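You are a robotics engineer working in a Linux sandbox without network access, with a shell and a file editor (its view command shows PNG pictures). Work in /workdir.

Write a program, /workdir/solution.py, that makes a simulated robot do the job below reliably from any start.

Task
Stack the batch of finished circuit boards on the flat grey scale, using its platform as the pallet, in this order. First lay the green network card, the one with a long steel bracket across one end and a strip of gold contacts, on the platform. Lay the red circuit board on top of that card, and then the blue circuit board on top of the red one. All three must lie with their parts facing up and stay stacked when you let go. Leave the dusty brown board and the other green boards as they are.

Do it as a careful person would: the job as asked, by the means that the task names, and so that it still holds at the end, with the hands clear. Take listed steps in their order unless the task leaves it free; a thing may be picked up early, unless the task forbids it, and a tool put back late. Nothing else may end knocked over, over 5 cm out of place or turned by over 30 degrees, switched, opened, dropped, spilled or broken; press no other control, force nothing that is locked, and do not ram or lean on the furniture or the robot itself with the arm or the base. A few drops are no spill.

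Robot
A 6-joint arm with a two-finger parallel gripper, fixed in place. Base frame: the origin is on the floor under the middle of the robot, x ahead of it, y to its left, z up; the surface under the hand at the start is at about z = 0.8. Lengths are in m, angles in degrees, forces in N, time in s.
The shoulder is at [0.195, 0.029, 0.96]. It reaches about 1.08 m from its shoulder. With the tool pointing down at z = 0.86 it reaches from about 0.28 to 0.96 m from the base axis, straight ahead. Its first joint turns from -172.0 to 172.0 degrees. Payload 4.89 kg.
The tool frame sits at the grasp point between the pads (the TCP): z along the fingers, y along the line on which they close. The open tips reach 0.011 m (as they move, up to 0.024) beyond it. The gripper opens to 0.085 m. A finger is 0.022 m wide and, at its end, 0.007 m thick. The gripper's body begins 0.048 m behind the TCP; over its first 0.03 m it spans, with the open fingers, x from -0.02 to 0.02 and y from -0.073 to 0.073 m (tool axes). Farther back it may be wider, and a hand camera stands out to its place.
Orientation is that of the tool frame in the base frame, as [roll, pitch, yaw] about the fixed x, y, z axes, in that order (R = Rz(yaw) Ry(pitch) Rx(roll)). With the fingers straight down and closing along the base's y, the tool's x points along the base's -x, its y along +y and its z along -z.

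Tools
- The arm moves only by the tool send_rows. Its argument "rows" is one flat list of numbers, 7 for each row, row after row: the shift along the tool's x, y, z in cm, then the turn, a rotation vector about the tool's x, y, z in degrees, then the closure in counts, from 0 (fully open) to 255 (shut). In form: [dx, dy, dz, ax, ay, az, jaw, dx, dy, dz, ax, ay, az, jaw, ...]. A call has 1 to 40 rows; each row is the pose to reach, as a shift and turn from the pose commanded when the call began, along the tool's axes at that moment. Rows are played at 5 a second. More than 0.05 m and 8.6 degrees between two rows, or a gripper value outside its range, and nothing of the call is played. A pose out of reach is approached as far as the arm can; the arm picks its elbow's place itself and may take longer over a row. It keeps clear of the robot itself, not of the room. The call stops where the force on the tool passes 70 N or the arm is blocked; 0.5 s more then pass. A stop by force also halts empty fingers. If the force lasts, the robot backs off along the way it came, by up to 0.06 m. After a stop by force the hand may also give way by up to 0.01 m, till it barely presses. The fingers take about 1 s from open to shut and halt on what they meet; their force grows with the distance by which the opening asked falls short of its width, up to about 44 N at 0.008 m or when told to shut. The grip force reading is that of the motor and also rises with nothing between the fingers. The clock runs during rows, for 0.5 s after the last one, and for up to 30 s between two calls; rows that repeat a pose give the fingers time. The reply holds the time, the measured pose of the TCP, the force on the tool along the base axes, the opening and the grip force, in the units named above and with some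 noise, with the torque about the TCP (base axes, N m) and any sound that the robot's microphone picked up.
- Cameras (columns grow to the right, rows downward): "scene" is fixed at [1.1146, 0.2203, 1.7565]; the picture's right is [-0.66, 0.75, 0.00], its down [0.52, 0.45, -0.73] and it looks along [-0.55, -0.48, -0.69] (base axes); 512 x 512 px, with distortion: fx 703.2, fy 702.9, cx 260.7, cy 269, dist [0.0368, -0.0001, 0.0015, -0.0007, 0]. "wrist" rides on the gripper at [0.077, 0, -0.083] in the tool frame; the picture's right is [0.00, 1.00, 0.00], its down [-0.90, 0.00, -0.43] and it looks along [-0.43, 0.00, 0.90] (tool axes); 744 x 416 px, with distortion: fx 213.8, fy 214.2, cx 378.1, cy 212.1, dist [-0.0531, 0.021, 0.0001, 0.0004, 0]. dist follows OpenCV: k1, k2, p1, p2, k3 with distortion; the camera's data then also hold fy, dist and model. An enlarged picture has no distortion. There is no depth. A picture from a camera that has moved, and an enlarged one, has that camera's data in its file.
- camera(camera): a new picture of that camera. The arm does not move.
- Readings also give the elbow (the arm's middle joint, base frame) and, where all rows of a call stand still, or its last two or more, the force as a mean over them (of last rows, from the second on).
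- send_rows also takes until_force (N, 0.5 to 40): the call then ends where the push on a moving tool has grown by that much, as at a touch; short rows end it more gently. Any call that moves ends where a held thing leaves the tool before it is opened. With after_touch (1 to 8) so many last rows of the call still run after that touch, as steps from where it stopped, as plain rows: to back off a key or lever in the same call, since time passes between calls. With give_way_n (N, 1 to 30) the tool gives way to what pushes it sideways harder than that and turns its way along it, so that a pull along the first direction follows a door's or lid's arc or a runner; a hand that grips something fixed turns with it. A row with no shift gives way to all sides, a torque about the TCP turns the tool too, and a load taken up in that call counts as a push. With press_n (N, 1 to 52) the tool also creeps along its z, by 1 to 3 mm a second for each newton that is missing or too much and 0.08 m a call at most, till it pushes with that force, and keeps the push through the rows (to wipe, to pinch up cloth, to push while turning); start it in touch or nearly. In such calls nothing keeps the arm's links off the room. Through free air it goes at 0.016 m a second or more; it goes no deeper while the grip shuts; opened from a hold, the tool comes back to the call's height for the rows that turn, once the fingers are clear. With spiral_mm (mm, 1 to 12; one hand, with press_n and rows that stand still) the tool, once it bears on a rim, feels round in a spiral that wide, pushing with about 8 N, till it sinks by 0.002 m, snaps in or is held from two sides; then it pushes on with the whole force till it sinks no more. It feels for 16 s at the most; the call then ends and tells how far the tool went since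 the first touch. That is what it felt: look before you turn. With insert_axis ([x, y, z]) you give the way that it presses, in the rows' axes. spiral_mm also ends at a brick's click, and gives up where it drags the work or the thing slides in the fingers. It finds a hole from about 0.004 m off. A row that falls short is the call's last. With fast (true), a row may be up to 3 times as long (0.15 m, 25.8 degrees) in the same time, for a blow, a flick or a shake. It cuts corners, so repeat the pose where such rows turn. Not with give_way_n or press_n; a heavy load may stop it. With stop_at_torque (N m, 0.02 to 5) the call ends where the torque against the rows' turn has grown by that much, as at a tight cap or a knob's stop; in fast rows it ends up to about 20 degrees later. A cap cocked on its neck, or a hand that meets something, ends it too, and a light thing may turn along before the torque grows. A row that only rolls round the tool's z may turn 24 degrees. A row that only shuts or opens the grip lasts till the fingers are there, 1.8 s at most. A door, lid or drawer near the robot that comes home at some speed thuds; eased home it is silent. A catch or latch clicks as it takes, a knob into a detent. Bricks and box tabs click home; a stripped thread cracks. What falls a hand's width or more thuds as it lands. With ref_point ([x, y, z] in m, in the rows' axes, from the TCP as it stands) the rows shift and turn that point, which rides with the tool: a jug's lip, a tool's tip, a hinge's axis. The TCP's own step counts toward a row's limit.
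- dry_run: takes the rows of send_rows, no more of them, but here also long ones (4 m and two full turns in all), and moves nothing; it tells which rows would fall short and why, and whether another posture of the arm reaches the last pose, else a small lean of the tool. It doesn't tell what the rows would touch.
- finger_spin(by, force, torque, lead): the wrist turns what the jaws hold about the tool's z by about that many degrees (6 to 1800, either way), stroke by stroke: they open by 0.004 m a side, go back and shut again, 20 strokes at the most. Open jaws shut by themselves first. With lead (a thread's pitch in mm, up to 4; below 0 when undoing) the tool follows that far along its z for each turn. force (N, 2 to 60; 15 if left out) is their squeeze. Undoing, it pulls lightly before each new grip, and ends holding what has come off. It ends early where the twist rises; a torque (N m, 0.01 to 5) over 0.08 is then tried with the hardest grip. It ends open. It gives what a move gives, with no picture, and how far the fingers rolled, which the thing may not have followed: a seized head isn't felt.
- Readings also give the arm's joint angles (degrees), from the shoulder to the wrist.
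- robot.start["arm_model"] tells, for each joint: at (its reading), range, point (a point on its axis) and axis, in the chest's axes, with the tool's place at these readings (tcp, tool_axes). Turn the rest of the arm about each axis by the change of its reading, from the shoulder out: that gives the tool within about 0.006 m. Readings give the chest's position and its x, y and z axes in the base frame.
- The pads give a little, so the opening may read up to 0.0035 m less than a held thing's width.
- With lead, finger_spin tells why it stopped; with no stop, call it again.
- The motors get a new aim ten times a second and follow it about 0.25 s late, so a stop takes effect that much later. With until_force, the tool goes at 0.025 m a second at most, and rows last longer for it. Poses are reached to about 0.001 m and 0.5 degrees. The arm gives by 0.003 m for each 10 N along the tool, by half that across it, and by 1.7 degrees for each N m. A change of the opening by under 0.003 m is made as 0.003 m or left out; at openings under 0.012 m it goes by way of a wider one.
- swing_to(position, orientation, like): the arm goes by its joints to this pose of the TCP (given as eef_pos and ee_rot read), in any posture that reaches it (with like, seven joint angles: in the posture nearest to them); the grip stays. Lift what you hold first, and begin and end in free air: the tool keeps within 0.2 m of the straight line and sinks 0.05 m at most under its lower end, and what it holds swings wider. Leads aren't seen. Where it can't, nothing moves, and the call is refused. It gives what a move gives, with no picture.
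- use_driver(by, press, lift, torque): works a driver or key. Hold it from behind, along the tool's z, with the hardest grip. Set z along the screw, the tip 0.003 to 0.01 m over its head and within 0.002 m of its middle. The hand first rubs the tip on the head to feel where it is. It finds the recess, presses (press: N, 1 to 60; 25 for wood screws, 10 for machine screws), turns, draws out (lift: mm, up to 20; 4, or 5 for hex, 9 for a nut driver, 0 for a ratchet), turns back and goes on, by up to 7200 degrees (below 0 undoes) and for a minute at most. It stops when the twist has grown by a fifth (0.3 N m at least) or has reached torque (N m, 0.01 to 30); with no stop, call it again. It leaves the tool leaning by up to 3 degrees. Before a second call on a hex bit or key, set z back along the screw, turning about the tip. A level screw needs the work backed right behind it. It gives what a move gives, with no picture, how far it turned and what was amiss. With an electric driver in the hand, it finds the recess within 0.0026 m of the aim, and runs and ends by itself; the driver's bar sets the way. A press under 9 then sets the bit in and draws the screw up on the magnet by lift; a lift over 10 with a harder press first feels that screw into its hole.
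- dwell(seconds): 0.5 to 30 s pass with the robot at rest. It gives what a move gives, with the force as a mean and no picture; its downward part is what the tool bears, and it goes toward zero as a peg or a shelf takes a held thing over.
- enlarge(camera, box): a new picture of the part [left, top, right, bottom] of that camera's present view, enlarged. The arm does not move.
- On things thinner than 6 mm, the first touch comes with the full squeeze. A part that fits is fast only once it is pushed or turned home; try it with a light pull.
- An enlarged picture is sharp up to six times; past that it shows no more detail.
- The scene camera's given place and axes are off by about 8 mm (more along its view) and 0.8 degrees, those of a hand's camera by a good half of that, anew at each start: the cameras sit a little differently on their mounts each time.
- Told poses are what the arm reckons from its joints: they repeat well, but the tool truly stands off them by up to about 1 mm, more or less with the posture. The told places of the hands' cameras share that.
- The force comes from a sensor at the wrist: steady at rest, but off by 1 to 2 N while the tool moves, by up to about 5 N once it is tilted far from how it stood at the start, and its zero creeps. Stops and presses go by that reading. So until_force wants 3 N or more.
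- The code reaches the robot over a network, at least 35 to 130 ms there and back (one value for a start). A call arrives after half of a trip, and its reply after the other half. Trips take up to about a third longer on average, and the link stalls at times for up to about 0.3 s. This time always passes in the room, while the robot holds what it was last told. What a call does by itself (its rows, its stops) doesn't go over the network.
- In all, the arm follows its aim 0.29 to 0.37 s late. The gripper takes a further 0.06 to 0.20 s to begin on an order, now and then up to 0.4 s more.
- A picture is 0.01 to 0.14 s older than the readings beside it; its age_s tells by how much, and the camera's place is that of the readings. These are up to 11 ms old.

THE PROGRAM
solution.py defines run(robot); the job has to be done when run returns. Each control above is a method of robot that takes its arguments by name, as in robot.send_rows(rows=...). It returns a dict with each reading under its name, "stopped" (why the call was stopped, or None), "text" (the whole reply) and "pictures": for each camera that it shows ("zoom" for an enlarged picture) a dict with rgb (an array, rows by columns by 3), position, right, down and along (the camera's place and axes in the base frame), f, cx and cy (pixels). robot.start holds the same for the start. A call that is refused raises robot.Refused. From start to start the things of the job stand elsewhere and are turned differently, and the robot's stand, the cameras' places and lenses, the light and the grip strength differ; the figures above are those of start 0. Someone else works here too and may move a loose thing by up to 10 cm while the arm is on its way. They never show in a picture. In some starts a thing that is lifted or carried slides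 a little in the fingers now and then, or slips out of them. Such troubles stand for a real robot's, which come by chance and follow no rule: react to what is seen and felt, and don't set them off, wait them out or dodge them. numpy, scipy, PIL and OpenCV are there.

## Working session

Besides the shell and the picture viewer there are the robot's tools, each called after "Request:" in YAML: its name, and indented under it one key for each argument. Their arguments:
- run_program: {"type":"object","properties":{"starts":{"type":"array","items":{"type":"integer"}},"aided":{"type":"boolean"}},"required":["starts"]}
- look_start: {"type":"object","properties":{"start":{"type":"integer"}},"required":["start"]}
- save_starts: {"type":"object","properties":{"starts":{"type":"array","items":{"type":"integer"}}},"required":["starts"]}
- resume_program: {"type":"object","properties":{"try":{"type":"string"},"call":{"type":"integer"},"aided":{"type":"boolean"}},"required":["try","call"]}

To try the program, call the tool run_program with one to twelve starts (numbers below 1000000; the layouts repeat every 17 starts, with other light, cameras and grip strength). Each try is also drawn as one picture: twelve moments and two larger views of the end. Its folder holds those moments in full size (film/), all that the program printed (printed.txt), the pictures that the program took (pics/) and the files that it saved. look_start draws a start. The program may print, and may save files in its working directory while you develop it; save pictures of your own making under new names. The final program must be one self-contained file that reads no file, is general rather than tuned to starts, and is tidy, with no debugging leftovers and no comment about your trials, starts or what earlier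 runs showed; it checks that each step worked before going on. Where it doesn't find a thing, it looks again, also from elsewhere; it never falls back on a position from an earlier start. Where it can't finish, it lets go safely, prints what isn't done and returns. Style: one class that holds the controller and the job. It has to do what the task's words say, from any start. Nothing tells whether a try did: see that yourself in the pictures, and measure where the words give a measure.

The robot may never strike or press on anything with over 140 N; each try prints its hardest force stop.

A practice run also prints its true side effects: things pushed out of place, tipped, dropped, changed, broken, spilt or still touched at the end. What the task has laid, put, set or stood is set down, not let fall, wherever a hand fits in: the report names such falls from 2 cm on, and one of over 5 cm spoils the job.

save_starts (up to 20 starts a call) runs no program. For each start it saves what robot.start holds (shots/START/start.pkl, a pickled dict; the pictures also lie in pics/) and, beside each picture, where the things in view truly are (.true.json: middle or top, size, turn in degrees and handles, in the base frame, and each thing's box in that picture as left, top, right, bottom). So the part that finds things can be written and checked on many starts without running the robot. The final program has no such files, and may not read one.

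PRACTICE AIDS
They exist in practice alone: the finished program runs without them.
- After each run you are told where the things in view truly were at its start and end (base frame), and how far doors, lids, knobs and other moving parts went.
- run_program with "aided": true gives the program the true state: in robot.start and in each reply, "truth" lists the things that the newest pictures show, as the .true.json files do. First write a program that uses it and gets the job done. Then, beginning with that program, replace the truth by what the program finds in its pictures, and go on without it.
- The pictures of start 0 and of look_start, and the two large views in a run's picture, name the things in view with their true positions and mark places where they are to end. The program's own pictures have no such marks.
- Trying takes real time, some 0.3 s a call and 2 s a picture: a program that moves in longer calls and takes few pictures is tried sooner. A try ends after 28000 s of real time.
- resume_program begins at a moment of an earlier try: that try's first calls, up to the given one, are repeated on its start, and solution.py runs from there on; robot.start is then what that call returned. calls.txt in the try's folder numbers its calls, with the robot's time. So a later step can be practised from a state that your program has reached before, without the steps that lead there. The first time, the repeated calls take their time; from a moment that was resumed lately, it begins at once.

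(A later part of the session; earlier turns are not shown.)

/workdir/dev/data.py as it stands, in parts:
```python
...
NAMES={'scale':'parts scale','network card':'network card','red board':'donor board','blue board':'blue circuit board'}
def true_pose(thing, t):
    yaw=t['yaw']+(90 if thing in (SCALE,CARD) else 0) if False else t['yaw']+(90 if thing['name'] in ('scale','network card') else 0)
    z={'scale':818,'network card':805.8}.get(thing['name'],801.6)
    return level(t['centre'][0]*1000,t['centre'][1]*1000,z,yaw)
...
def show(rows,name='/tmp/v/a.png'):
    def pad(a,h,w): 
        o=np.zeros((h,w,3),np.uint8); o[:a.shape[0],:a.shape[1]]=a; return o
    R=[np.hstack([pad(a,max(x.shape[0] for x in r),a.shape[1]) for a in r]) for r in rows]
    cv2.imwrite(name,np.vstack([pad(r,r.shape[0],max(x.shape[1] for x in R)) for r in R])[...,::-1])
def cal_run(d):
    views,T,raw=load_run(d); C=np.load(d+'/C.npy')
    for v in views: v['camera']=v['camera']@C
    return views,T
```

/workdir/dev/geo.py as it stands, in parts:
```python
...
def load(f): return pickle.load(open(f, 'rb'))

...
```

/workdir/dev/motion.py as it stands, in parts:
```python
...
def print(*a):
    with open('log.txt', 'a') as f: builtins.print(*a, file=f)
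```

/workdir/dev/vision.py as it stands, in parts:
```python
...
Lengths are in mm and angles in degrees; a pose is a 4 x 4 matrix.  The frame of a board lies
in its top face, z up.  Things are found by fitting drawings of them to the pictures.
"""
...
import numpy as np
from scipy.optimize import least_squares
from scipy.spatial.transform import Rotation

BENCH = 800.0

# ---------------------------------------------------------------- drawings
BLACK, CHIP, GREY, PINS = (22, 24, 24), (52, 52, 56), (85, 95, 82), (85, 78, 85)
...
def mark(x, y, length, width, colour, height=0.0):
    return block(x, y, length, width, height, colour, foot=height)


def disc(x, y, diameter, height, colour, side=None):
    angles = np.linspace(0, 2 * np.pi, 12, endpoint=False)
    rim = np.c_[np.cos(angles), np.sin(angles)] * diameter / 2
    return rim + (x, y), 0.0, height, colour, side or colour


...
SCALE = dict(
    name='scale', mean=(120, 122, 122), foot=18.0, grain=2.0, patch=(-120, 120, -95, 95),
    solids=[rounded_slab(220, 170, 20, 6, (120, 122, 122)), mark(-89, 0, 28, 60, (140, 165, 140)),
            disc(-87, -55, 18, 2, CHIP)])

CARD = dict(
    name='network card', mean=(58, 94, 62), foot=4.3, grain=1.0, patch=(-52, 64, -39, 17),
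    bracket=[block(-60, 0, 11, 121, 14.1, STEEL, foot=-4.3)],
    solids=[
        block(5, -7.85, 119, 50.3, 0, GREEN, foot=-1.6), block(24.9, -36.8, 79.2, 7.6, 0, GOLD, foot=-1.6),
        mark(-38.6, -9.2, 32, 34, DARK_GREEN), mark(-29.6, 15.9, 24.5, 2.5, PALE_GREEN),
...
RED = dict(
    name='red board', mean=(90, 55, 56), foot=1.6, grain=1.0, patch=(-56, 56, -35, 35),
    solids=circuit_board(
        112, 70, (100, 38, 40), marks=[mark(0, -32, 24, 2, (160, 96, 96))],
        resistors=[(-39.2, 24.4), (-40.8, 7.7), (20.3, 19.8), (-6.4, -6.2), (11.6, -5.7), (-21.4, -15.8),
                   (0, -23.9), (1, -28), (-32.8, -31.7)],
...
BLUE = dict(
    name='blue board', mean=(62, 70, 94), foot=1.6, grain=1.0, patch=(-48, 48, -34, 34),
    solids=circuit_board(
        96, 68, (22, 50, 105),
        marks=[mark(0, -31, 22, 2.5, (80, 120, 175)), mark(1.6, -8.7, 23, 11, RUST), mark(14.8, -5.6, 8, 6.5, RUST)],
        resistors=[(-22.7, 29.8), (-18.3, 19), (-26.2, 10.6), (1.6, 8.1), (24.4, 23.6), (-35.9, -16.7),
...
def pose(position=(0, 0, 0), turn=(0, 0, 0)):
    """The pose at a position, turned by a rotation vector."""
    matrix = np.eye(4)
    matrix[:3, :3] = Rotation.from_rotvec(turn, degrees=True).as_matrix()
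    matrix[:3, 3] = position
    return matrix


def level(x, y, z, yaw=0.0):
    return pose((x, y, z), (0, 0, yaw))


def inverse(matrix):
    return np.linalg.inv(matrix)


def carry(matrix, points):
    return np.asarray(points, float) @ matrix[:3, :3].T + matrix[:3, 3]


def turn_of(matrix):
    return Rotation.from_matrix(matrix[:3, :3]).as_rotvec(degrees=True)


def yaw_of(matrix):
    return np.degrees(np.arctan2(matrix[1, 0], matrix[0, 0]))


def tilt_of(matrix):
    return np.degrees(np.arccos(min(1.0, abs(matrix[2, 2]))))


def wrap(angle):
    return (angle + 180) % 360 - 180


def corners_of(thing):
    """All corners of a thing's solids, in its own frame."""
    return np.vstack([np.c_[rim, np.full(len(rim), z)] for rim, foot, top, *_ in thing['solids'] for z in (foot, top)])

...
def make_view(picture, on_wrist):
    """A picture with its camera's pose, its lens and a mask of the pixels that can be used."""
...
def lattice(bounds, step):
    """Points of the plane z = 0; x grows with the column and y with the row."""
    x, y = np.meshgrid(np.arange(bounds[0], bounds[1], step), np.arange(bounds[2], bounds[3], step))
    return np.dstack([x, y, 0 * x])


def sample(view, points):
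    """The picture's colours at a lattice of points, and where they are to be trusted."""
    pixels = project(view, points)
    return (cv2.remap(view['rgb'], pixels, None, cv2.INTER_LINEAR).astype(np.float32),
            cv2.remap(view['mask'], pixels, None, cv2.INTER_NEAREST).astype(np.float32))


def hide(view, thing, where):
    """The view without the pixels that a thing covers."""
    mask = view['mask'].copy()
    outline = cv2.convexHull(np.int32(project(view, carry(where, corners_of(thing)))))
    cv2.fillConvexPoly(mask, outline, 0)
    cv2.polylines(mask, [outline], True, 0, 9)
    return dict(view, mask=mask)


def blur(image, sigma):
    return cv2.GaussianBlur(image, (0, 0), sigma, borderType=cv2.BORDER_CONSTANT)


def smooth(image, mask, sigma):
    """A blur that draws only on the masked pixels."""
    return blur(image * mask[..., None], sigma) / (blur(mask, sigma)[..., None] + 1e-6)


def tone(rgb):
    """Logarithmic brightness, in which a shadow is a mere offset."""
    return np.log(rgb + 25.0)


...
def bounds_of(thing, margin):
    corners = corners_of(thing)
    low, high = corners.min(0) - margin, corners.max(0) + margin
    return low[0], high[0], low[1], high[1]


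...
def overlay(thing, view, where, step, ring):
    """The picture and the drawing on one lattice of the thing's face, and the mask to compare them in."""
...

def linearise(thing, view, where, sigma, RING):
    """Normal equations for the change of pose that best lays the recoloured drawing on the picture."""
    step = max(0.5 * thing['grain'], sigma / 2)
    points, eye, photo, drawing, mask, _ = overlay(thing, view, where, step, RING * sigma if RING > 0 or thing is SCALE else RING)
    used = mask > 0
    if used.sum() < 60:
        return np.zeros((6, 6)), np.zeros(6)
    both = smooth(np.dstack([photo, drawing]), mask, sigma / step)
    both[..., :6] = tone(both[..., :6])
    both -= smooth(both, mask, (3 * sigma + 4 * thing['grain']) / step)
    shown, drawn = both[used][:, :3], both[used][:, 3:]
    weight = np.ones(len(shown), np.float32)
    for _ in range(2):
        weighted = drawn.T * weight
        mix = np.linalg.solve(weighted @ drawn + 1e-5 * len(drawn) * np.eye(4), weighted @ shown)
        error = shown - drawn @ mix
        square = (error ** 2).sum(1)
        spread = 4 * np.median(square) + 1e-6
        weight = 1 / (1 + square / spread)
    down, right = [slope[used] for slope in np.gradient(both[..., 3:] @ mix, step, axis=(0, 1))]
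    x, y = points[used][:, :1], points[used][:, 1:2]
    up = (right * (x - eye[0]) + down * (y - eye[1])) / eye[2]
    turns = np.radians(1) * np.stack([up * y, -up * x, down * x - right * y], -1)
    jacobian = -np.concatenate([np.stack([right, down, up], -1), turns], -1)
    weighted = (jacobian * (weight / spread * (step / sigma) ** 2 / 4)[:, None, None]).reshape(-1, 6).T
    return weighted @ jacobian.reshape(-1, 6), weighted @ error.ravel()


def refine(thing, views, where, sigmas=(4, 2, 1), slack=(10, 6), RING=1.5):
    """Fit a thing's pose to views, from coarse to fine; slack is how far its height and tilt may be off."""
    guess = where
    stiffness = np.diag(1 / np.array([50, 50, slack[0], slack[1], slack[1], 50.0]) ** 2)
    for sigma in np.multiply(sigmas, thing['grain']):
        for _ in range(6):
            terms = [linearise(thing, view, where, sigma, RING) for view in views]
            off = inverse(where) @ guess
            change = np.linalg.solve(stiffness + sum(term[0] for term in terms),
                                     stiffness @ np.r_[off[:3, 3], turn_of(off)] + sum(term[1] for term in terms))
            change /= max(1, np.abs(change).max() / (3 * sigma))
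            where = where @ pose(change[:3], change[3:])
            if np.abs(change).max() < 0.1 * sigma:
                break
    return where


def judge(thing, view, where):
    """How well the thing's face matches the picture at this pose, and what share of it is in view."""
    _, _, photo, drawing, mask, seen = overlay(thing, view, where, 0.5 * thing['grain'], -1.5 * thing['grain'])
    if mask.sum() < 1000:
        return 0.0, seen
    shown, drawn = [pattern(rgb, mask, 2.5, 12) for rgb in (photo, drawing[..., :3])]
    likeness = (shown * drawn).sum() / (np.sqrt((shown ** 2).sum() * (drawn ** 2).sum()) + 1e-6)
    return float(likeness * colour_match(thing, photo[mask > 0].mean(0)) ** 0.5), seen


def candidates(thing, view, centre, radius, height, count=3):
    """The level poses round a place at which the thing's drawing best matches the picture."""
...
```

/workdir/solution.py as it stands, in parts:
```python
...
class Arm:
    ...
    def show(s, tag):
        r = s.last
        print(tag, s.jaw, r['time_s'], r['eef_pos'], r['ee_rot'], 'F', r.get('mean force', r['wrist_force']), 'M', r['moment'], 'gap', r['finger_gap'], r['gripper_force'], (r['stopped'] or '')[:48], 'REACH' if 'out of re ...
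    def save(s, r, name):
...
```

View /tmp/v/a.png

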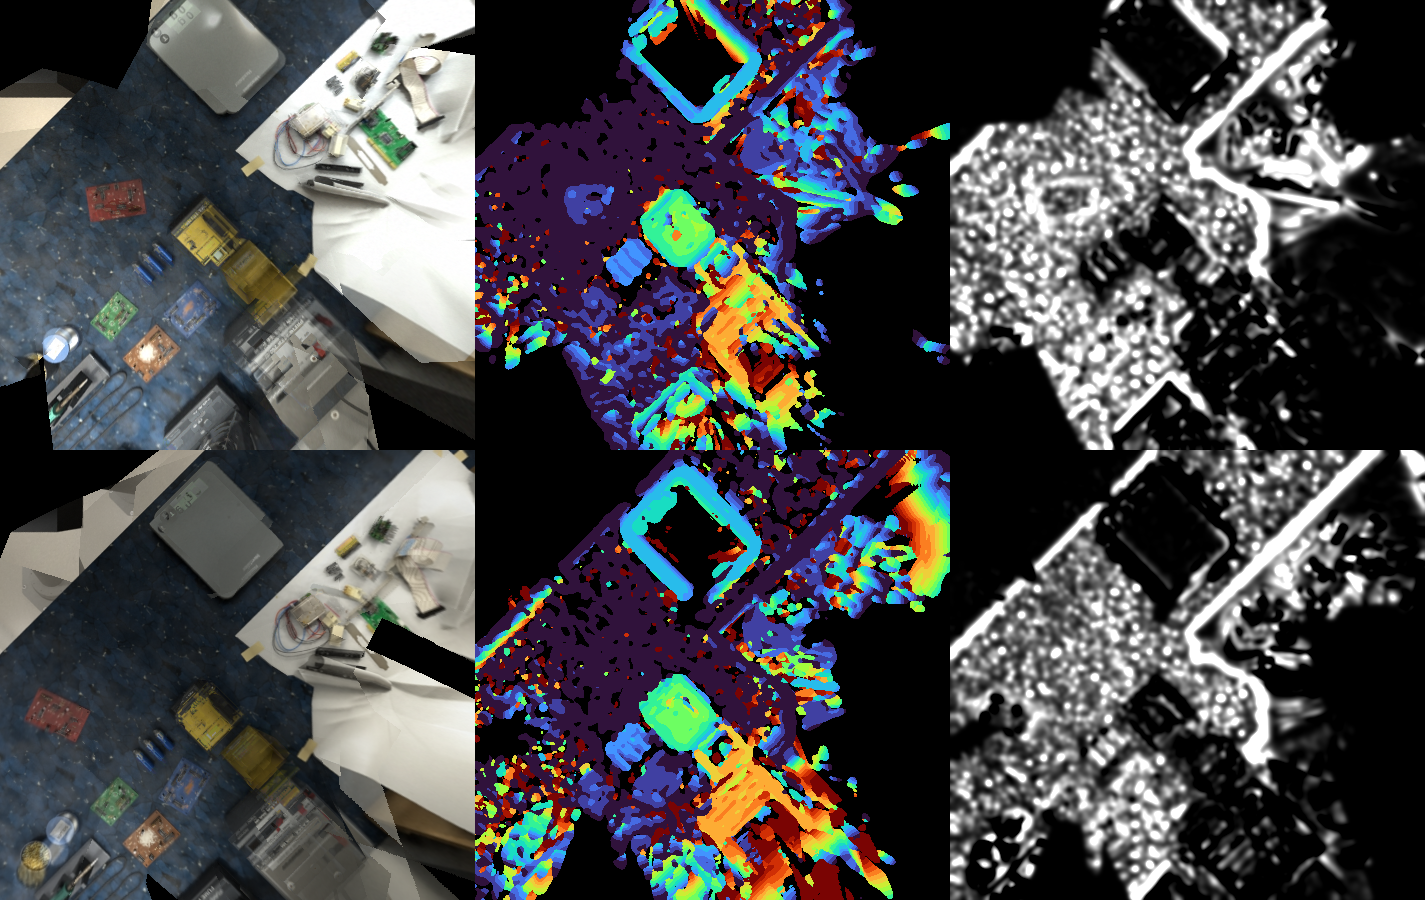

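```bash
cd /workdir; cat > /tmp/t5.py <<'EOF'
from data import *
def clear(th,cx,cy,d,op=14,ang=range(0,180,5),sh=range(-6,7)):
    R=0.25; img=np.full((640,640),255,np.uint8)
    for rim,foot,top,*_ in th['solids']+th.get('bracket',[]):
        if top>0.6 and np.linalg.norm(rim.mean(0)-(cx,cy))>1.5: cv2.fillConvexPoly(img,np.int32((rim+80)/R),0)
    D=cv2.distanceTransform(img,cv2.DIST_L2,5)*R-cv2.distanceTransform(255-img,cv2.DIST_L2,5)*R
    out=[]
    for a in ang:
        for s in sh:
            u,v=np.meshgrid(np.linspace(-11,11,45)+s,np.r_[np.linspace(d/2,op/2+7,20),-np.linspace(d/2,op/2+7,20)])
            p=carry(level(cx,cy,0,a),np.c_[u.ravel(),v.ravel(),0*u.ravel()])[:,:2]; q=np.clip(np.int32((p+80)/R),0,639)
            out.append((round(float(D[q[:,1],q[:,0]].min()),1),a,s))
    out.sort(key=lambda o:-o[0]+0.05*abs(o[2])); z=max(o for o in out if o[1]==0)
    return out[:4],'aligned',z
for th,caps in ((CARD,[(-16.1,9.3,4.4),(-6,-26.7,4.4),(39.5,-8.7,4.4)]),(RED,[(-11.8,-21.5,5.6),(29.3,-3.1,5.6),(41.8,15.8,5.6),(-35.7,18.3,5.6)]),(BLUE,[(-22.2,-6.2,4.4),(43.2,-20.8,5.6),(-35.8,29,4.4)])):
    for c in caps: print(th['name'][:4],c,*clear(th,*c))
print(clear(RED,34.5,-24.1,5,ang=[0],sh=range(-10,11))); print(clear(BLUE,1.8,23.8,5,ang=[0],sh=range(-10,11)))
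st=pickle.load(open('shots/0/start.pkl','rb')); print(st['arm_model'])
EOF
dev/py /tmp/t5.py; grep -c REACH runs/013_start11/log.txt; grep card runs/013_start11/log.txt
```

```text
netw (-16.1, 9.3, 4.4) [(0.7, 20, 0), (0.5, 25, -1), (0.3, 15, 1), (0.2, 15, 0)] aligned (-0.5, 0, 3)
netw (-6, -26.7, 4.4) [(-1.5, 90, -4), (-1.5, 90, -5), (-1.8, 45, 0), (-1.8, 50, 0)] aligned (-1.8, 0, -5)
netw (39.5, -8.7, 4.4) [(-1.8, 0, -5), (-1.8, 0, -6), (-1.8, 5, -6), (-1.8, 175, 6)] aligned (-1.8, 0, -5)
red  (-11.8, -21.5, 5.6) [(-0.2, 150, 5), (-0.2, 150, 6), (-0.5, 155, 3), (-0.5, 155, 4)] aligned (-1.0, 0, 2)
red  (29.3, -3.1, 5.6) [(-2.2, 80, 0), (-2.2, 80, -1), (-2.2, 80, 1), (-2.2, 75, -2)] aligned (-4.2, 0, 6)
red  (41.8, 15.8, 5.6) [(1.5, 0, 6), (1.4, 5, 6), (1.0, 10, 6), (0.8, 5, 5)] aligned (1.5, 0, 6)
red  (-35.7, 18.3, 5.6) [(-1.0, 10, -6), (-1.0, 15, -6), (-1.5, 15, -5), (-1.5, 5, -6)] aligned (-2.2, 0, -6)
blue (-22.2, -6.2, 4.4) [(2.0, 5, 6), (1.9, 10, 6), (1.4, 10, 5), (1.3, 15, 6)] aligned (1.2, 0, 6)
blue (43.2, -20.8, 5.6) [(2.0, 0, 6), (1.5, 175, -6), (1.0, 0, 5), (0.8, 5, 6)] aligned (2.0, 0, 6)
blue (-35.8, 29, 4.4) [(-0.8, 90, 6), (-1.0, 95, 6), (-1.2, 90, 5), (-1.2, 85, 6)] aligned (-4.5, 0, 6)
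([(5.9, 0, 10), (5.4, 0, 9), (4.8, 0, 0), (4.8, 0, 1)], 'aligned', (5.9, 0, 10))
([(-0.2, 0, -6), (-1.0, 0, -7), (-1.0, 0, -8), (-1.0, 0, -9)], 'aligned', (-0.2, 0, -6))
{'at': [-77.91, -8.93, 0.0, 115.41, 106.42, 90.1, -77.95], 'range': [[-170.0, 170.0], [-95.0, 112.0], [0.0, 0.0], [2.0, 164.0], [-66.0, 273.0], [-170.0, 170.0], [-175.0, 175.0]], 'point': [[0.06, 0.0, 0.0], [0.1949, 0.0289, 0.0], [0.1949, 0.0289, 0.0], [0.053, 0.066, 0.4198], [0.1317, -0.3016, 0.3087], [0.2559, -0.275, 0.3087], [0.2767, -0.3727, 0.2086]], 'axis': [[0.0, 0.0, 1.0], [0.9778, 0.2094, 0.0], [0.0, 0.0, 0.0], [0.9778, 0.2094, 0.0], [-0.9778, -0.2094, 0.0], [-0.2094, 0.9778, 0.001], [-0.0019, 0.0006, -1.0]], 'slides': [False, False, False, False, False, False, False], 'tcp': [0.2764, -0.3726, 0.0665], 'tool_axes': [[-1.0, -0.0007, 0.0019], [-0.0007, 1.0, 0.0006], [-0.0019, 0.0006, -1.0]]}
0
network card 207 24.5 [0.8623, -0.4248, 0.8998] [179.9, 0.3, 153.6] F [-0.13, 0.74, 1.15] M [-0.11, 0.01, -0.03] gap 0.016 0.1  
```

```bash
cd /workdir; python - <<'EOF'
s=open('dev/vision.py').read()
s=s.replace("def linearise(thing, view, where, sigma, RING):","def linearise(thing, view, where, sigma):")
s=s.replace("RING * sigma if RING > 0 or thing is SCALE else RING)","1.5 * sigma if thing['outline'] else -1)")
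s=s.replace(", slack=(10, 6), RING=1.5):",", slack=(10, 6)):").replace("linearise(thing, view, where, sigma, RING) for","linearise(thing, view, where, sigma) for")
s=s.replace("""    _, _, photo, drawing, mask, seen = overlay(thing, view, where, 0.5 * thing['grain'], -1.5 * thing['grain'])
""","""    _, _, photo, drawing, mask, seen = overlay(thing, view, where, 0.5 * thing['grain'], 2 if thing['outline'] else -1.5)
""")
s=s.replace("foot=18.0, grain=2.0, patch=(-120, 120, -95, 95),","foot=18.0, grain=2.0, outline=True, patch=(-120, 120, -95, 95),")
s=s.replace("            disc(-87, -55, 18, 2, CHIP)])","            mark(90, 0, 5, 42, (135, 137, 137)), disc(-87, -55, 18, 2, CHIP)])")
s=s.replace("grain=1.0, patch=(-52, 64, -39, 17),","grain=1.0, outline=False, patch=(-52, 64, -39, 17),\n    seat=(-4, 3, 4.3), leeway=9, grips=[(-16.1, 9.3, 15, 1, 4.4), (-6, -26.7, 90, -4, 4.4)],")
s=s.replace("grain=1.0, patch=(-56, 56, -35, 35),","grain=1.0, outline=False, patch=(-56, 56, -35, 35),\n    seat=(18, -10, 10.9), leeway=6, grips=[(-11.8, -21.5, 0, 2, 5.6), (34.5, -24.1, 0, 0, 5), (41.8, 15.8, 0, 5, 5.6)],")
s=s.replace("grain=1.0, patch=(-48, 48, -34, 34),","grain=1.0, outline=False, patch=(-48, 48, -34, 34),\n    seat=(0, 0, 9.7), leeway=8, grips=[(-22.2, -6.2, 5, 4, 4.4), (1.8, 23.8, 0, -6, 5), (43.2, -20.8, 0, 5, 5.6)],")
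s=s.replace('''def corners_of(thing):
    """All corners of a thing's solids, in its own frame."""
    return np.vstack([np.c_[rim, np.full(len(rim), z)] for rim, foot, top, *_ in thing['solids'] for z in (foot, top)])''','''def corners_of(solids):
    return np.vstack([np.c_[rim, np.full(len(rim), z)] for rim, foot, top, *_ in solids for z in (foot, top)])


def hull_of(thing):
    """All corners of a thing, in its own frame."""
    return corners_of(thing['solids'] + thing.get('bracket', []))''')
s=s.replace("carry(where, corners_of(thing))","carry(where, hull_of(thing))").replace("    corners = corners_of(thing)\n","    corners = corners_of(thing['solids'])\n")
s=s.replace("""from scipy.optimize import least_squares
""","""from scipy.optimize import least_squares
from scipy.sparse import coo_matrix
from scipy.sparse.csgraph import dijkstra
""")
s=s.replace("BENCH = 800.0\n","BENCH = 800.0\n")
s=s.replace('''def wrap(angle):''','''def levelled(matrix):
    return level(*matrix[:3, 3], yaw_of(matrix))


def apart(one, other):
    """The distance between two poses as seen from above."""
    return np.linalg.norm(one[:2, 3] - other[:2, 3])


def wrap(angle):''')
s+='''

def match(thing, view, guesses, slack=(10, 6)):
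    """The best of the guesses after fitting, as (score, share in view, pose)."""
    fits = []
    for guess in guesses:
        where = refine(thing, [view], guess, slack=slack)
        score, seen = judge(thing, view, where)
        fits.append((score if seen > 0.25 else 0.0, seen, where))
    return max(fits, key=lambda fit: fit[0])


def search(thing, view, centre, radius, rises):
    """The best match round a place, at several heights over the bench, as (score, share in view, pose)."""
    peaks = [peak for rise in rises for peak in candidates(thing, view, centre, radius, BENCH + thing['foot'] + rise)]
    guesses = [where for _, where in sorted(peaks, key=lambda peak: -peak[0])[:4]]
    return match(thing, view, guesses, slack=(15, 15) if len(rises) > 1 else (3, 2))

# ---------------------------------------------------------------- the map of the bench


MAP, CELL = (-100, 1100, -1100, 200), 10.0


def relief(views):
    """The height of each cell of the map over the bench, by stereo; NaN where the views don't tell."""
    flat = []
    for view in views:
        mask = np.float32(view['mask'])
        detail = tone(smooth(np.float32(view['rgb']), mask, 0.8))
        detail -= smooth(detail, mask, 6)
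        flat.append(dict(view, rgb=detail / (np.sqrt(smooth(detail * detail, mask, 5).mean(2, keepdims=True)) + 0.03)))
    points = lattice(MAP, CELL / 4)
    heights = np.arange(0, 64, 4.0)
    agreement = []
    for height in heights:
        layers, masks = map(np.array, zip(*[sample(view, points + (0, 0, BENCH + height)) for view in flat]))
        layers *= masks[..., None]
        products = (layers.sum(0) ** 2 - (layers ** 2).sum(0)).mean(2)
        pairs = masks.sum(0) ** 2 - masks.sum(0)
        agreement.append((blur(products, 3) / (blur(pairs, 3) + 1))[::4, ::4] - 0.0015 * height)
    best = cv2.medianBlur(np.float32(heights[np.argmax(agreement, 0)]), 3)
    return np.where(np.max(agreement, 0) > 0.07, best, np.nan)


def cell_of(xy):
    """The row and column of a place on the map."""
    x, y = np.clip(xy[:2], MAP[::2], np.subtract(MAP[1::2], CELL))
    return int(round((y - MAP[2]) / CELL)), int(round((x - MAP[0]) / CELL))


def risk_of(heights):
    """How bad a landing place each cell would be for a board: 1 for the bare bench."""
    return 1 + cv2.GaussianBlur(np.nan_to_num(heights, nan=15.0) ** 2, (0, 0), 30 / CELL) / 25


def plan_route(heights, start, goal):
    """Points (x, y, free height) of a way from start to goal that keeps over bare bench where it can."""
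    risk = risk_of(heights)
    index = np.arange(risk.size).reshape(risk.shape)
    inner = index[2:-2, 2:-2].ravel()
    moves = [(0, 1), (1, 0), (1, 1), (1, -1), (1, 2), (1, -2), (2, 1), (2, -1)]
    tails = np.tile(inner, len(moves))
    heads = np.concatenate([inner + row * risk.shape[1] + column for row, column in moves])
    costs = np.repeat(np.linalg.norm(moves, axis=1), len(inner)) * (risk.flat[tails] + risk.flat[heads])
    graph = coo_matrix((costs, (tails, heads)), shape=(risk.size,) * 2).tocsr()
    onward = dijkstra(graph, directed=False, indices=index[cell_of(goal)], return_predecessors=True)[1]
    cells = [index[cell_of(start)]]
    while onward[cells[-1]] >= 0:
        cells.append(onward[cells[-1]])
    way = np.vstack([start[:2], lattice(MAP, CELL).reshape(-1, 3)[cells[1:-1], :2], goal[:2]])
    for _ in range(4):
        way[1:-1] = (way[:-2] + way[1:-1] + way[2:]) / 3
    footprint = cv2.getStructuringElement(cv2.MORPH_ELLIPSE, (15, 15))
    tallest = cv2.dilate(np.nan_to_num(heights), footprint)
    free = np.clip([1.3 * tallest[cell_of(point)] + 15 for point in way], 30, 70)
    free = (free - 0.4 * np.linalg.norm(way[:, None] - way, axis=2)).max(1)
    return np.c_[way, BENCH + free]
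'''
open('dev/vision.py','w').write(s)
EOF
cat > dev/job.py <<'EOF'

# ---------------------------------------------------------------- the robot and the job


BOARDS = (CARD, RED, BLUE)
PAN = pose((18, 0, 0))                  # the middle of the platform in the scale's frame
DOWN = pose(turn=(180, 0, 0))           # the tool's frame in an upright frame
TIP = 23.8                              # from the TCP to the nearly shut fingertips
AJAR, SHUT = 210, 255                   # closures: ready to pinch a part, and pinching
TRAVEL = BENCH + 105                    # the lowest TCP height at which the empty hand travels
LIKELY, SURE = 0.36, 0.48               # scores of a match

# Places from which to look over the bench: bearing, distance, turn of the hand, height over the bench.
SURVEY = [(-75, 530, 10, 230), (-66, 770, -60, 230), (-47, 720, 10, 230), (-28, 770, 80, 230), (-31, 500, 10, 230),
          (-55, 510, -50, 130)]
WIDER = [(-50, 560, 80, 260), (-38, 790, -70, 210), (-58, 790, 70, 210), (-80, 760, 0, 230), (-100, 600, 0, 230),
         (-10, 620, 0, 260), (-50, 400, 0, 230)]


class Stacker:
    """Finds the boards, pinches each by one of its upright parts and lays it on the one below."""

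    def __init__(self, robot):
        self.robot = robot
        self.axis = 1000 * np.add(robot.start['chest position'], robot.start['arm_model']['point'][0])[:2]
        self.read(robot.start)
        self.jaw = 0
        self.correction = np.eye(4)
        self.lens = make_view(robot.start['pictures']['wrist'], True)
        self.mount = inverse(self.tool) @ self.lens['camera']
        self.overview = []
        self.heights = None
        self.places = {}
        self.misses = {board['name']: 0 for board in BOARDS}
        self.looks = 0
        self.held = self.in_hand = self.pinched = None
        self.stacked = 0

    # ------------------------------------------------------------ moving

    def read(self, reply):
        self.tool = pose(1000 * np.array(reply['eef_pos']))
        self.tool[:3, :3] = Rotation.from_euler('xyz', reply['ee_rot'], degrees=True).as_matrix()
        self.gap = 1000 * reply['finger_gap']

    def facing(self, place):
        """The yaw of the hand at a place that has the wrist in the middle of its range."""
        x, y = place[:2] - self.axis
        return np.degrees(np.arctan2(y, x) - np.arctan2(133, np.hypot(x, y))) + 180

    def swing(self, tool):
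        return wrap(yaw_of(tool) - self.facing(tool[:3, 3]))

    def within_reach(self, tool):
        """The pose, drawn in towards the robot if the arm is too short for it."""
        out = tool[:2, 3] - self.axis
        limit = 905 - 0.3 * (tool[2, 3] - 860)
        return pose((*out * min(0, limit / np.linalg.norm(out) - 1), 0)) @ tool

    def between(self, start, end, stride):
        """Poses from start to end, turning the way round that the wrist allows."""
        turn = self.facing(end[:3, 3]) + self.swing(end) - self.facing(start[:3, 3]) - self.swing(start)
        lean = turn_of(inverse(start) @ pose(turn=(0, 0, -turn)) @ end)
        shift = end[:3, 3] - start[:3, 3]
        count = int(max(np.linalg.norm(shift) / stride, (abs(turn) + np.linalg.norm(lean)) / 8)) + 1
        path = []
        for share in np.linspace(0, 1, count + 1)[1:]:
            path.append(pose(turn=(0, 0, share * turn)) @ start @ pose(turn=share * lean))
            path[-1][:3, 3] = start[:3, 3] + share * shift
        return path

    def move(self, *targets, stride=45.0, **options):
        """Move through the poses and settle; returns why the move was stopped, or None."""
        path = [self.tool]
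        for target in targets:
            path += self.between(path[-1], target, stride)
        path += [path[-1]] * 2
        for first in range(0, len(path) - 1, 21):
            steps = [inverse(path[first]) @ tool for tool in path[first + 1:first + 22]]
            rows = [float(value) for step in steps for value in (*step[:3, 3] / 10, *turn_of(step), self.jaw)]
            reply = self.robot.send_rows(rows=rows, **options)
            self.read(reply)
            if reply['stopped']:
                return reply['stopped']
        return None

    def grip(self, closure):
        self.jaw = closure
        self.move()

    def travel(self, target):
        """Take the empty hand to a pose, over everything on the bench."""
        over = [self.within_reach(pose((0, 0, max(0, TRAVEL - tool[2, 3]))) @ tool) for tool in (self.tool, target)]
        stopped = self.move(*over)
        if stopped:
            raise RuntimeError(f'the hand was stopped on its way: {stopped}')

    # ------------------------------------------------------------ looking

    def picture(self):
        view = make_view(self.robot.camera(camera='wrist')['pictures']['wrist'], True)
        view['camera'] = view['camera'] @ self.correction
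        return view

    def look_from(self, bearing, distance, turn, height):
        place = np.r_[self.axis + distance * np.array([np.cos(np.radians(bearing)), np.sin(np.radians(bearing))]), BENCH + height]
        self.travel(level(*place, self.facing(place) + turn) @ DOWN)
        return self.picture()

    def survey(self):
        """Look over the bench, calibrate the wrist camera on it and map what stands on it."""
        self.grip(AJAR)
        views = []
        for stop in SURVEY + WIDER:
            views.append(self.look_from(*stop))
            if len(views) >= len(SURVEY):
                correction, support = calibrate(views)
                if support > 150:
                    break
        self.correction = correction
        self.mount = self.mount @ correction
        self.overview = [dict(view, camera=view['camera'] @ correction) for view in views]
        self.heights = relief(self.overview)

    def look_at(self, thing, where, height, aside=0):
        """A picture from a place that shows the whole thing, with the hand near its yaw for the pinch."""
        yaw = yaw_of(self.pinch_pose(thing, levelled(where))) if thing in BOARDS else self.facing(where[:3, 3])
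        face = carry(where, lattice(thing['patch'], 8))
        options = []
        for turn in (0, 30, -30, 60, -60, 90, -90):
            over = level(*where[:2, 3], max(where[2, 3] + height, TRAVEL), yaw + aside + turn)
            tool = self.within_reach(over @ pose((-50, 0, 0)) @ DOWN)
            if abs(self.swing(tool)) < 150:
                options.append((sample(dict(self.lens, camera=tool @ self.mount), face)[1].mean() - abs(turn) / 900, tool))
        self.travel(max(options, key=lambda option: option[0])[1])
        return self.picture()

    def leads(self, thing):
        """Poses at which the thing may lie, from looks ever farther afield."""
        rises = (0,) if thing is SCALE else (0, 18, 36)
        last = self.places.get(thing['name'])
        if last is None:
            looks = ((view, view['camera'][:3, 3], 300, (0,)) for view in self.overview)
        else:
            yield last
            looks = ((self.look_at(thing, last, 200, aside), last[:3, 3], 200, rises) for aside in (0, 70, -70))
        for view, centre, radius, heights in looks:
            score, _, where = search(thing, view, centre, radius, heights)
            if score > LIKELY:
                yield where
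        for stop in SURVEY + WIDER:
            view = self.look_from(*stop)
            score, _, where = search(thing, view, view['camera'][:3, 3], 300, rises)
            if score > LIKELY:
                yield where

    def inspect(self, thing, guess):
        """The thing's pose from a close look near the guess, or None."""
        for aside in (0, 0, 60, -60):
            view = self.look_at(thing, guess, 160 if thing is SCALE else 95, aside)
            guesses = [guess, guess @ pose(turn=(0, 0, 180))] if thing is SCALE else [guess]
            score, seen, where = match(thing, view, guesses)
            if score < SURE:
                score, seen, where = max((score, seen, where), search(thing, view, guess[:3, 3], 110, (0,) if thing is SCALE else (0, 18, 36)), key=lambda fit: fit[0])
            if score < LIKELY:
                return None
            if score > SURE and seen > 0.75 and apart(where, guess) < 30:
                return where
            guess = where
        return None

    def find(self, thing):
        for guess in self.leads(thing):
            where = self.inspect(thing, guess)
            if where is not None:
                self.places[thing['name']] = where
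                return where
        raise LookupError(f"the {thing['name']} is nowhere to be seen with its face up")

    # ------------------------------------------------------------ picking up

    def grip_of(self, board):
        """The part to pinch; after two misses, the next one on the board's list."""
        return board['grips'][self.misses[board['name']] // 2 % len(board['grips'])]

    def pinch_pose(self, board, where):
        """The pose of the tool with its fingertips on the board, either side of the part to pinch."""
        x, y, angle, shift, _ = self.grip_of(board)
        tools = [where @ level(x, y, TIP, angle) @ level(shift, 0, 0, half) @ DOWN for half in (0, 180)]
        return min(tools, key=lambda tool: abs(self.swing(tool) - 5))

    def pick_up(self, board):
        """Pinch the board where it was last seen and lift it; tells whether it is held."""
        name = board['name']
        where = self.places[name]
        lying = tilt_of(where) < 5
        tool = self.pinch_pose(board, levelled(where) if lying else where)
        offset = inverse(levelled(where) if lying else where) @ tool
        self.travel(tool @ pose((0, 0, -60)))
        stopped = self.move(tool @ pose((0, 0, -60)), tool @ pose((0, 0, -35)), stride=20)
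        stopped = stopped or self.move(tool @ pose((0, 0, -14)), stride=5, until_force=5)
        score, _, where = match(board, self.picture(), [where], slack=(1, 1))
        if not stopped and score > LIKELY and apart(where, self.places[name]) < 10:
            where = levelled(where) if lying else where
            tool = where @ offset
            firm = lying and where[2, 3] < BENCH + board['foot'] + 5
            self.move(tool @ pose((0, 0, -13)))
            if self.move(tool @ pose((0, 0, 2.5 if firm else -0.5)), stride=2.5, until_force=3):
                self.move(self.tool @ pose((0, 0, -0.4)))
            if (inverse(tool) @ self.tool)[2, 3] > -4:
                self.grip(SHUT)
                if abs(self.gap - self.grip_of(board)[4]) < 1.6:
                    self.held, self.in_hand, self.pinched = board, inverse(self.tool) @ where, self.gap
                    return True
                self.grip(AJAR)
        self.misses[name] += 1
        self.move(self.tool @ pose((0, 0, -40)), stride=20)
        return False

    def check_hold(self):
        """Measure how the board now sits in the fingers; returns the rest of the picture, or None if it is gone."""
        if self.gap < self.pinched - 2:
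            return self.lose()
        view = self.picture()
        score, _, where = match(self.held, view, [self.tool @ self.in_hand], slack=(3, 3))
        if score < SURE:
            hinged = [self.tool @ pose((0, 0, TIP - 4), (0, angle, 0)) @ pose((0, 0, 4 - TIP)) @ self.in_hand
                      for angle in (0, -12, 12, -25, 25, -40, 40)]
            score, _, where = match(self.held, view, hinged)
        if score > LIKELY:
            self.in_hand = inverse(self.tool) @ where
        return hide(view, self.held, self.tool @ self.in_hand)

    def lose(self):
        """Note where a board that slipped out must be, and raise the hand."""
        where = levelled(self.tool @ self.in_hand)
        where[2, 3] = BENCH + self.held['foot']
        self.places[self.held['name']] = where
        print(f"The {self.held['name']} slipped out of the fingers.")
        self.held = None
        self.move(pose((0, 0, 30)) @ self.tool, stride=20)
        self.grip(AJAR)

    # ------------------------------------------------------------ carrying and laying down

    def tool_for(self, where):
        """The pose of the tool that puts the held board at a pose; a slight tilt is left alone."""
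        tool = where @ inverse(self.in_hand)
        if tilt_of(tool) < 3:
            tool = levelled(tool) @ DOWN
            tool[:3, 3] += where[:3, 3] - (tool @ self.in_hand)[:3, 3]
        return tool

    def ground(self):
        """The map of heights with the scale and the other boards drawn in."""
        heights = self.heights.copy()
        for thing in (SCALE, *BOARDS):
            if thing is not self.held and thing['name'] in self.places:
                hull = carry(self.places[thing['name']], hull_of(thing))
                cover = np.zeros(heights.shape, np.uint8)
                cv2.fillConvexPoly(cover, cv2.convexHull(np.int32([cell_of(point)[::-1] for point in hull])), 1)
                top = hull[:, 2].max() - BENCH
                heights[cover > 0] = top if thing is SCALE else np.fmax(heights[cover > 0], top)
        return heights

    def haul(self, goal):
        """Carry the held board, level, to above a pose; returns the picture taken there, or None if it was lost."""
        start = self.tool @ self.in_hand
        route = plan_route(self.ground(), start[:3, 3], goal[:3, 3])
        route[:, 2] += self.held['foot']
        route[0, 2] = max(route[0, 2], start[2, 3] + 15 + np.sin(np.radians(tilt_of(start))) * 60)
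        route[-1, 2] = max(route[-1, 2], goal[2, 3])
        self.move(self.within_reach(pose((0, 0, route[0, 2] - start[2, 3])) @ self.tool), stride=15)
        if self.check_hold() is None:
            return None
        ends = self.tool, self.tool_for(goal)
        turn = np.diff([self.facing(tool[:3, 3]) + self.swing(tool) for tool in ends])[0]
        yaws = yaw_of(goal) - turn * np.linspace(1, 0, len(route))
        tools = [self.within_reach(self.tool_for(level(*point, yaw))) for point, yaw in zip(route, yaws)]
        stopped = self.move(*tools, stride=25)
        view = self.check_hold()
        if stopped and view is not None:
            raise RuntimeError(f'the board was stopped on its way: {stopped}')
        return view

    def set_down(self, goal):
        """Lower the held board onto a pose until it bears there, and let go."""
        for rise in (max(12, (self.tool @ self.in_hand)[2, 3] - goal[2, 3]), 6):
            self.move(self.tool_for(pose((0, 0, rise)) @ goal), stride=20)
            if self.check_hold() is None:
                return
        self.move(self.tool_for(pose((0, 0, 6)) @ goal))
        self.move(self.tool_for(pose((0, 0, -4)) @ goal), stride=1.5, until_force=3)
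        self.let_go()

    def let_go(self):
        self.places[self.held['name']] = self.tool @ self.in_hand
        self.held = None
        self.grip(AJAR)
        self.move(self.tool @ pose((0, 0, -25)), stride=10)

    def park(self):
        """Lay the held board on the nearest stretch of bare bench."""
        start = self.tool @ self.in_hand
        cells = lattice(MAP, CELL)
        risk = cv2.dilate(risk_of(self.ground()), cv2.getStructuringElement(cv2.MORPH_ELLIPSE, (11, 11)))
        cost = risk + np.linalg.norm(cells[..., :2] - start[:2, 3], axis=2) / 300
        place = cells[np.unravel_index(cost.argmin(), cost.shape)]
        goal = level(*place[:2], BENCH + self.held['foot'], yaw_of(start))
        if self.haul(goal) is not None:
            self.set_down(goal)

    # ------------------------------------------------------------ the job

    def below(self, board):
        return (SCALE, *BOARDS)[BOARDS.index(board)]

    def seats(self, board):
        """The poses, a half turn apart, in which the board rests well on the thing below it."""
        support = levelled(self.places[self.below(board)['name']])
        halves = [pose(turn=(0, 0, half)) for half in (0, 180)]
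        if board is CARD:
            return [support @ PAN @ half @ pose(board['seat']) for half in halves]
        return [support @ pose(board['seat']) @ half for half in halves]

    def seated(self, board):
        where = self.places[board['name']]
        return tilt_of(where) < 6 and any(
            apart(where, seat) < board['leeway'] and abs(where[2, 3] - seat[2, 3]) < 5
            and abs(wrap(yaw_of(where) - yaw_of(seat))) < 12 for seat in self.seats(board))

    def seat_for_held(self):
        return min(self.seats(self.held), key=lambda seat: abs(self.swing(self.tool_for(seat))))

    def lay_held(self):
        """Carry the held board to the stack, make sure of what it is to lie on, and lay it there."""
        board, support = self.held, self.below(self.held)
        goal = self.seat_for_held()
        sideways = self.tool_for(goal)[:3, :3]
        start = self.tool @ self.in_hand
        stands = [pose(sideways @ (-35, side, 0) + (0, 0, 25)) @ goal for side in (-125, 125)]
        view = self.haul(min(stands, key=lambda stand: apart(stand, start)))
        if view is None:
            return
        known = self.places[support['name']]
        score, _, where = match(support, view, [known], slack=(2, 2))
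        if score < LIKELY or apart(where, known) > 4 or abs(wrap(yaw_of(where) - yaw_of(known))) > 4 or tilt_of(where) > 6:
            print(f"The {support['name']} is not as it was.")
            self.park()
            self.stacked = max(0, self.stacked - 1)
            self.find(SCALE if self.stacked == 0 else BOARDS[self.stacked])
            return
        self.set_down(goal)

    def work(self):
        """One round: see whether the next board lies in its place, and if not, bring it there."""
        board = BOARDS[self.stacked]
        self.find(board)
        if self.seated(board):
            print(f"The {board['name']} lies on the {self.below(board)['name']}.")
            self.stacked += 1
        elif self.pick_up(board):
            self.lay_held()

    def run(self):
        try:
            self.survey()
            self.find(SCALE)
            for _ in range(60):
                if self.stacked == len(BOARDS):
                    break
                self.work()
        except (LookupError, RuntimeError, self.robot.Refused) as trouble:
            print(f'Giving up: {trouble}')
        if self.held is not None:
            self.park()
        self.travel(pose((0, 0, BENCH + 220 - self.tool[2, 3])) @ self.tool)
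        for board in BOARDS[self.stacked:]:
            print(f"Not done: the {board['name']} is not on the {self.below(board)['name']}.")


def run(robot):
    Stacker(robot).run()
EOF
cat > dev/hooks.py <<'EOF'


import pickle, time, builtins
_N={'scale':'parts scale','network card':'network card','red board':'donor board','blue board':'blue circuit board'}
_S={'truth':{},'t':0,'n':0,'call':0,'views':[]}
def log(*a):
    with open('log.txt','a') as f: builtins.print('%5.1f c%d'%(_S['t'],_S['call']),*a,file=f)
print=lambda *a: log('>>',*a)
def _p(W): return '(%.1f %.1f %.1f y%.1f t%.1f)'%(*W[:3,3],yaw_of(W),tilt_of(W))
def _t(th,W=None):
    t=_S['truth'].get(_N[th['name']])
    if not t: return ''
    yaw=wrap(t['yaw']+(90 if th['name'][0] in 'sn' else 0))
    if W is None: return 'T(%d %d %d y%d t%d)'%(*np.round(np.array(t['centre'])*1000),yaw,t['tilt'])
    return 'dT(%.1f %.1f y%.1f; z%d t%d)'%(W[0,3]-t['centre'][0]*1000,W[1,3]-t['centre'][1]*1000,wrap(yaw_of(W)-yaw),t['centre'][2]*1000,t['tilt'])
class _R:
    def __init__(s,r): s.r=r; s.start=r.start; s.Refused=r.Refused
    def camera(s,**k):
        r=s.r.camera(**k); _S['call']+=1; _S['truth']={t['name']:t for t in r.get('truth',[])}; return r
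    def send_rows(s,**k):
        r=s.r.send_rows(**k); _S['call']+=1; _S['t']=r['time_s']
        if r['stopped'] or 'out of reach' in r['text'] or 'until_force' in k or 'thud' in r['text'] or abs(r['finger_gap']-_S.get('gap',0))>0.0007:
            log('   rows',len(k['rows'])//7,'z%.1f'%(r['eef_pos'][2]*1000),'F',r.get('mean force',r['wrist_force'])[2],'gap',r['finger_gap'],(r['stopped'] or '')[-40:],'REACH' if 'out of reach' in r['text'] else '','THUD' if 'thud' in r['text'] else '')
        _S['gap']=r['finger_gap']
        return r
_match=match
def match(th,view,guesses,**k):
    r=_match(th,view,guesses,**k); log('   match',th['name'][:4],'v%s'%view.get('id'),len(guesses),'%.2f %.2f'%r[:2],_p(r[2]),_t(th,r[2])); return r
_cal=calibrate
def calibrate(v):
    r=_cal(v); log('cal',np.round(r[0][:3,3],1),np.round(turn_of(r[0]),2),r[1]); return r
_plan=plan_route
def plan_route(h,a,b):
    r=_plan(h,a,b); log('   route',np.int32(r[::max(1,len(r)//5)]).tolist()); _S.setdefault('routes',[]).append((h,r)); return r
def _wrap(name):
    f=getattr(Stacker,name)
    def g(self,*a,**k):
        log(name,*[x['name'] if isinstance(x,dict) else _p(x) for x in a]); return f(self,*a,**k)
    setattr(Stacker,name,g)
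for _n in ('find','pick_up','haul','set_down','park'): _wrap(_n)
_pic=Stacker.picture
def _picture(self):
    v=_pic(self); v['id']=_S['call']; _S['views'].append({k:x for k,x in dict(v,tool=self.tool,truth=_S['truth'],held=self.held and self.held['name']).items() if k not in ('rgb','mask')}); return v
Stacker.picture=_picture
_ch=Stacker.check_hold
def _check(self):
    a=self.in_hand; r=_ch(self)
    if r is not None: o=inverse(a)@self.in_hand; log('   hand change',np.round(o[:3,3],1),np.round(turn_of(o),1))
    return r
Stacker.check_hold=_check
def run(robot):
    t=time.process_time(); s=Stacker(_R(robot))
    try: s.run()
    finally:
        pickle.dump(dict(views=_S['views'],C=s.correction,routes=_S.get('routes'),heights=s.heights),open('state.pkl','wb')); log('cpu',round(time.process_time()-t))
EOF
sed -i 's/if thing in BOARDS else/if thing is not SCALE else/; s/return (SCALE, \*BOARDS)\[BOARDS.index(board)\]/return next(lower for lower, upper in zip((SCALE, *BOARDS), BOARDS) if upper is board)/' dev/job.py
cat > dev/build <<'EOF'
#!/bin/bash
cd /workdir; cat dev/vision.py dev/job.py > dev/clean.py
if [ "$1" = final ]; then cp dev/clean.py solution.py; else cat dev/clean.py dev/hooks.py $1 > solution.py; fi
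python -m py_compile solution.py && (python -m pyflakes dev/clean.py 2>/dev/null; true)
EOF
chmod +x dev/build; dev/build
cat > /tmp/t6.py <<'EOF'
from data import *
rows=[]
for d in ('runs/014_start9','runs/014_start12'):
    views,T=cal_run(d); t=time.time(); H=relief(views[:6]); print(time.time()-t)
    im=cv2.applyColorMap(np.uint8(np.clip(np.nan_to_num(H)*4,0,255)),cv2.COLORMAP_TURBO)[...,::-1]*np.isfinite(H)[...,None]
    im=cv2.resize(np.uint8(im),None,fx=5,fy=5,interpolation=cv2.INTER_NEAREST)
    S=true_pose(SCALE,T['parts scale'])
    for th,side in ((CARD,1),(RED,-1),(BLUE,-1)):
        t=time.time(); r=plan_route(H,true_pose(th,T[NAMES[th['name']]])[:3,3],carry(S,(50,-125,0))); print(time.time()-t,np.int32(r[::2,2]-800))
        cv2.polylines(im,[np.int32((r[:,:2]-MAP[::2])/2+2)],False,(255,255,255),2)
    rows.append(im[::-1])
    fl=pose(turn=(0,0,180)); print([(round(match(SCALE,v,[S])[0],2),round(match(SCALE,v,[S@fl])[0],2)) for v in views[:8]])
show([rows])
EOF
dev/py /tmp/t6.py
```

```text
2.3000805377960205
0.012948036193847656 [35 35 35 41 48 56 56 56 56 56 56 51 43 34 35 35 35 35 35]
0.01260232925415039 [30 30 30 30 30 30 30 30]
0.011363744735717773 [30 30 30 30 30 30 30 30 30 30 30 30 30 30 30 30 30 30 30]
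[(0.0, 0.0), (0.0, 0.0), (0.0, 0.0), (0.72, 0.64), (0.9, 0.72), (0.0, 0.0), (0.8, 0.72), (0.68, 0.6)]
1.8449628353118896
0.00993967056274414 [51 44 41 46 51 51 51 51 51 51 47 39 31 30 30 35 35 35 35]
0.009454727172851562 [30 30 30 30 35 35]
0.01067662239074707 [70 60 52 43 32 30 30 30 30 30 30 30 30 30 30 30 30 30 30 35 35]
[(0.96, 0.9), (0.0, 0.0), (0.0, 0.0), (0.97, 0.79), (0.85, 0.69), (0.0, 0.0), (0.8, 0.72), (0.72, 0.63)]
```

View /tmp/v/a.png

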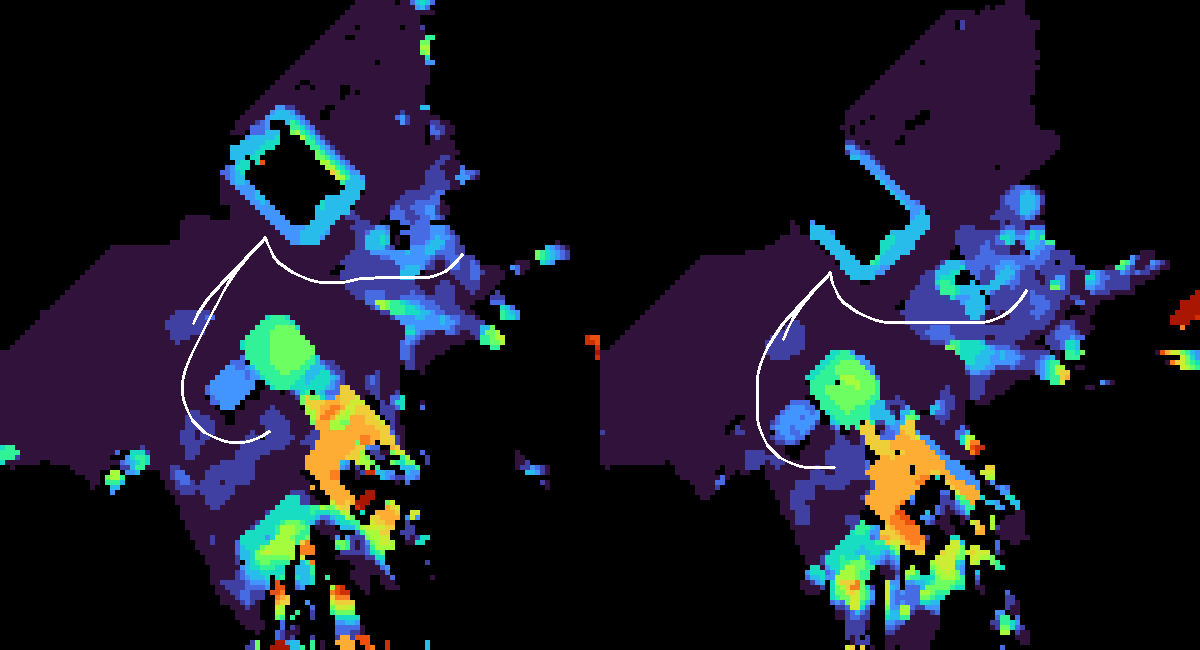

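```bash
cd /workdir; sed -i 's/tallest = cv2.dilate(np.nan_to_num(heights), footprint)/tallest = cv2.dilate(np.nan_to_num(heights, nan=24.0), footprint)/' dev/vision.py; dev/build
```

```text
(no output)
```

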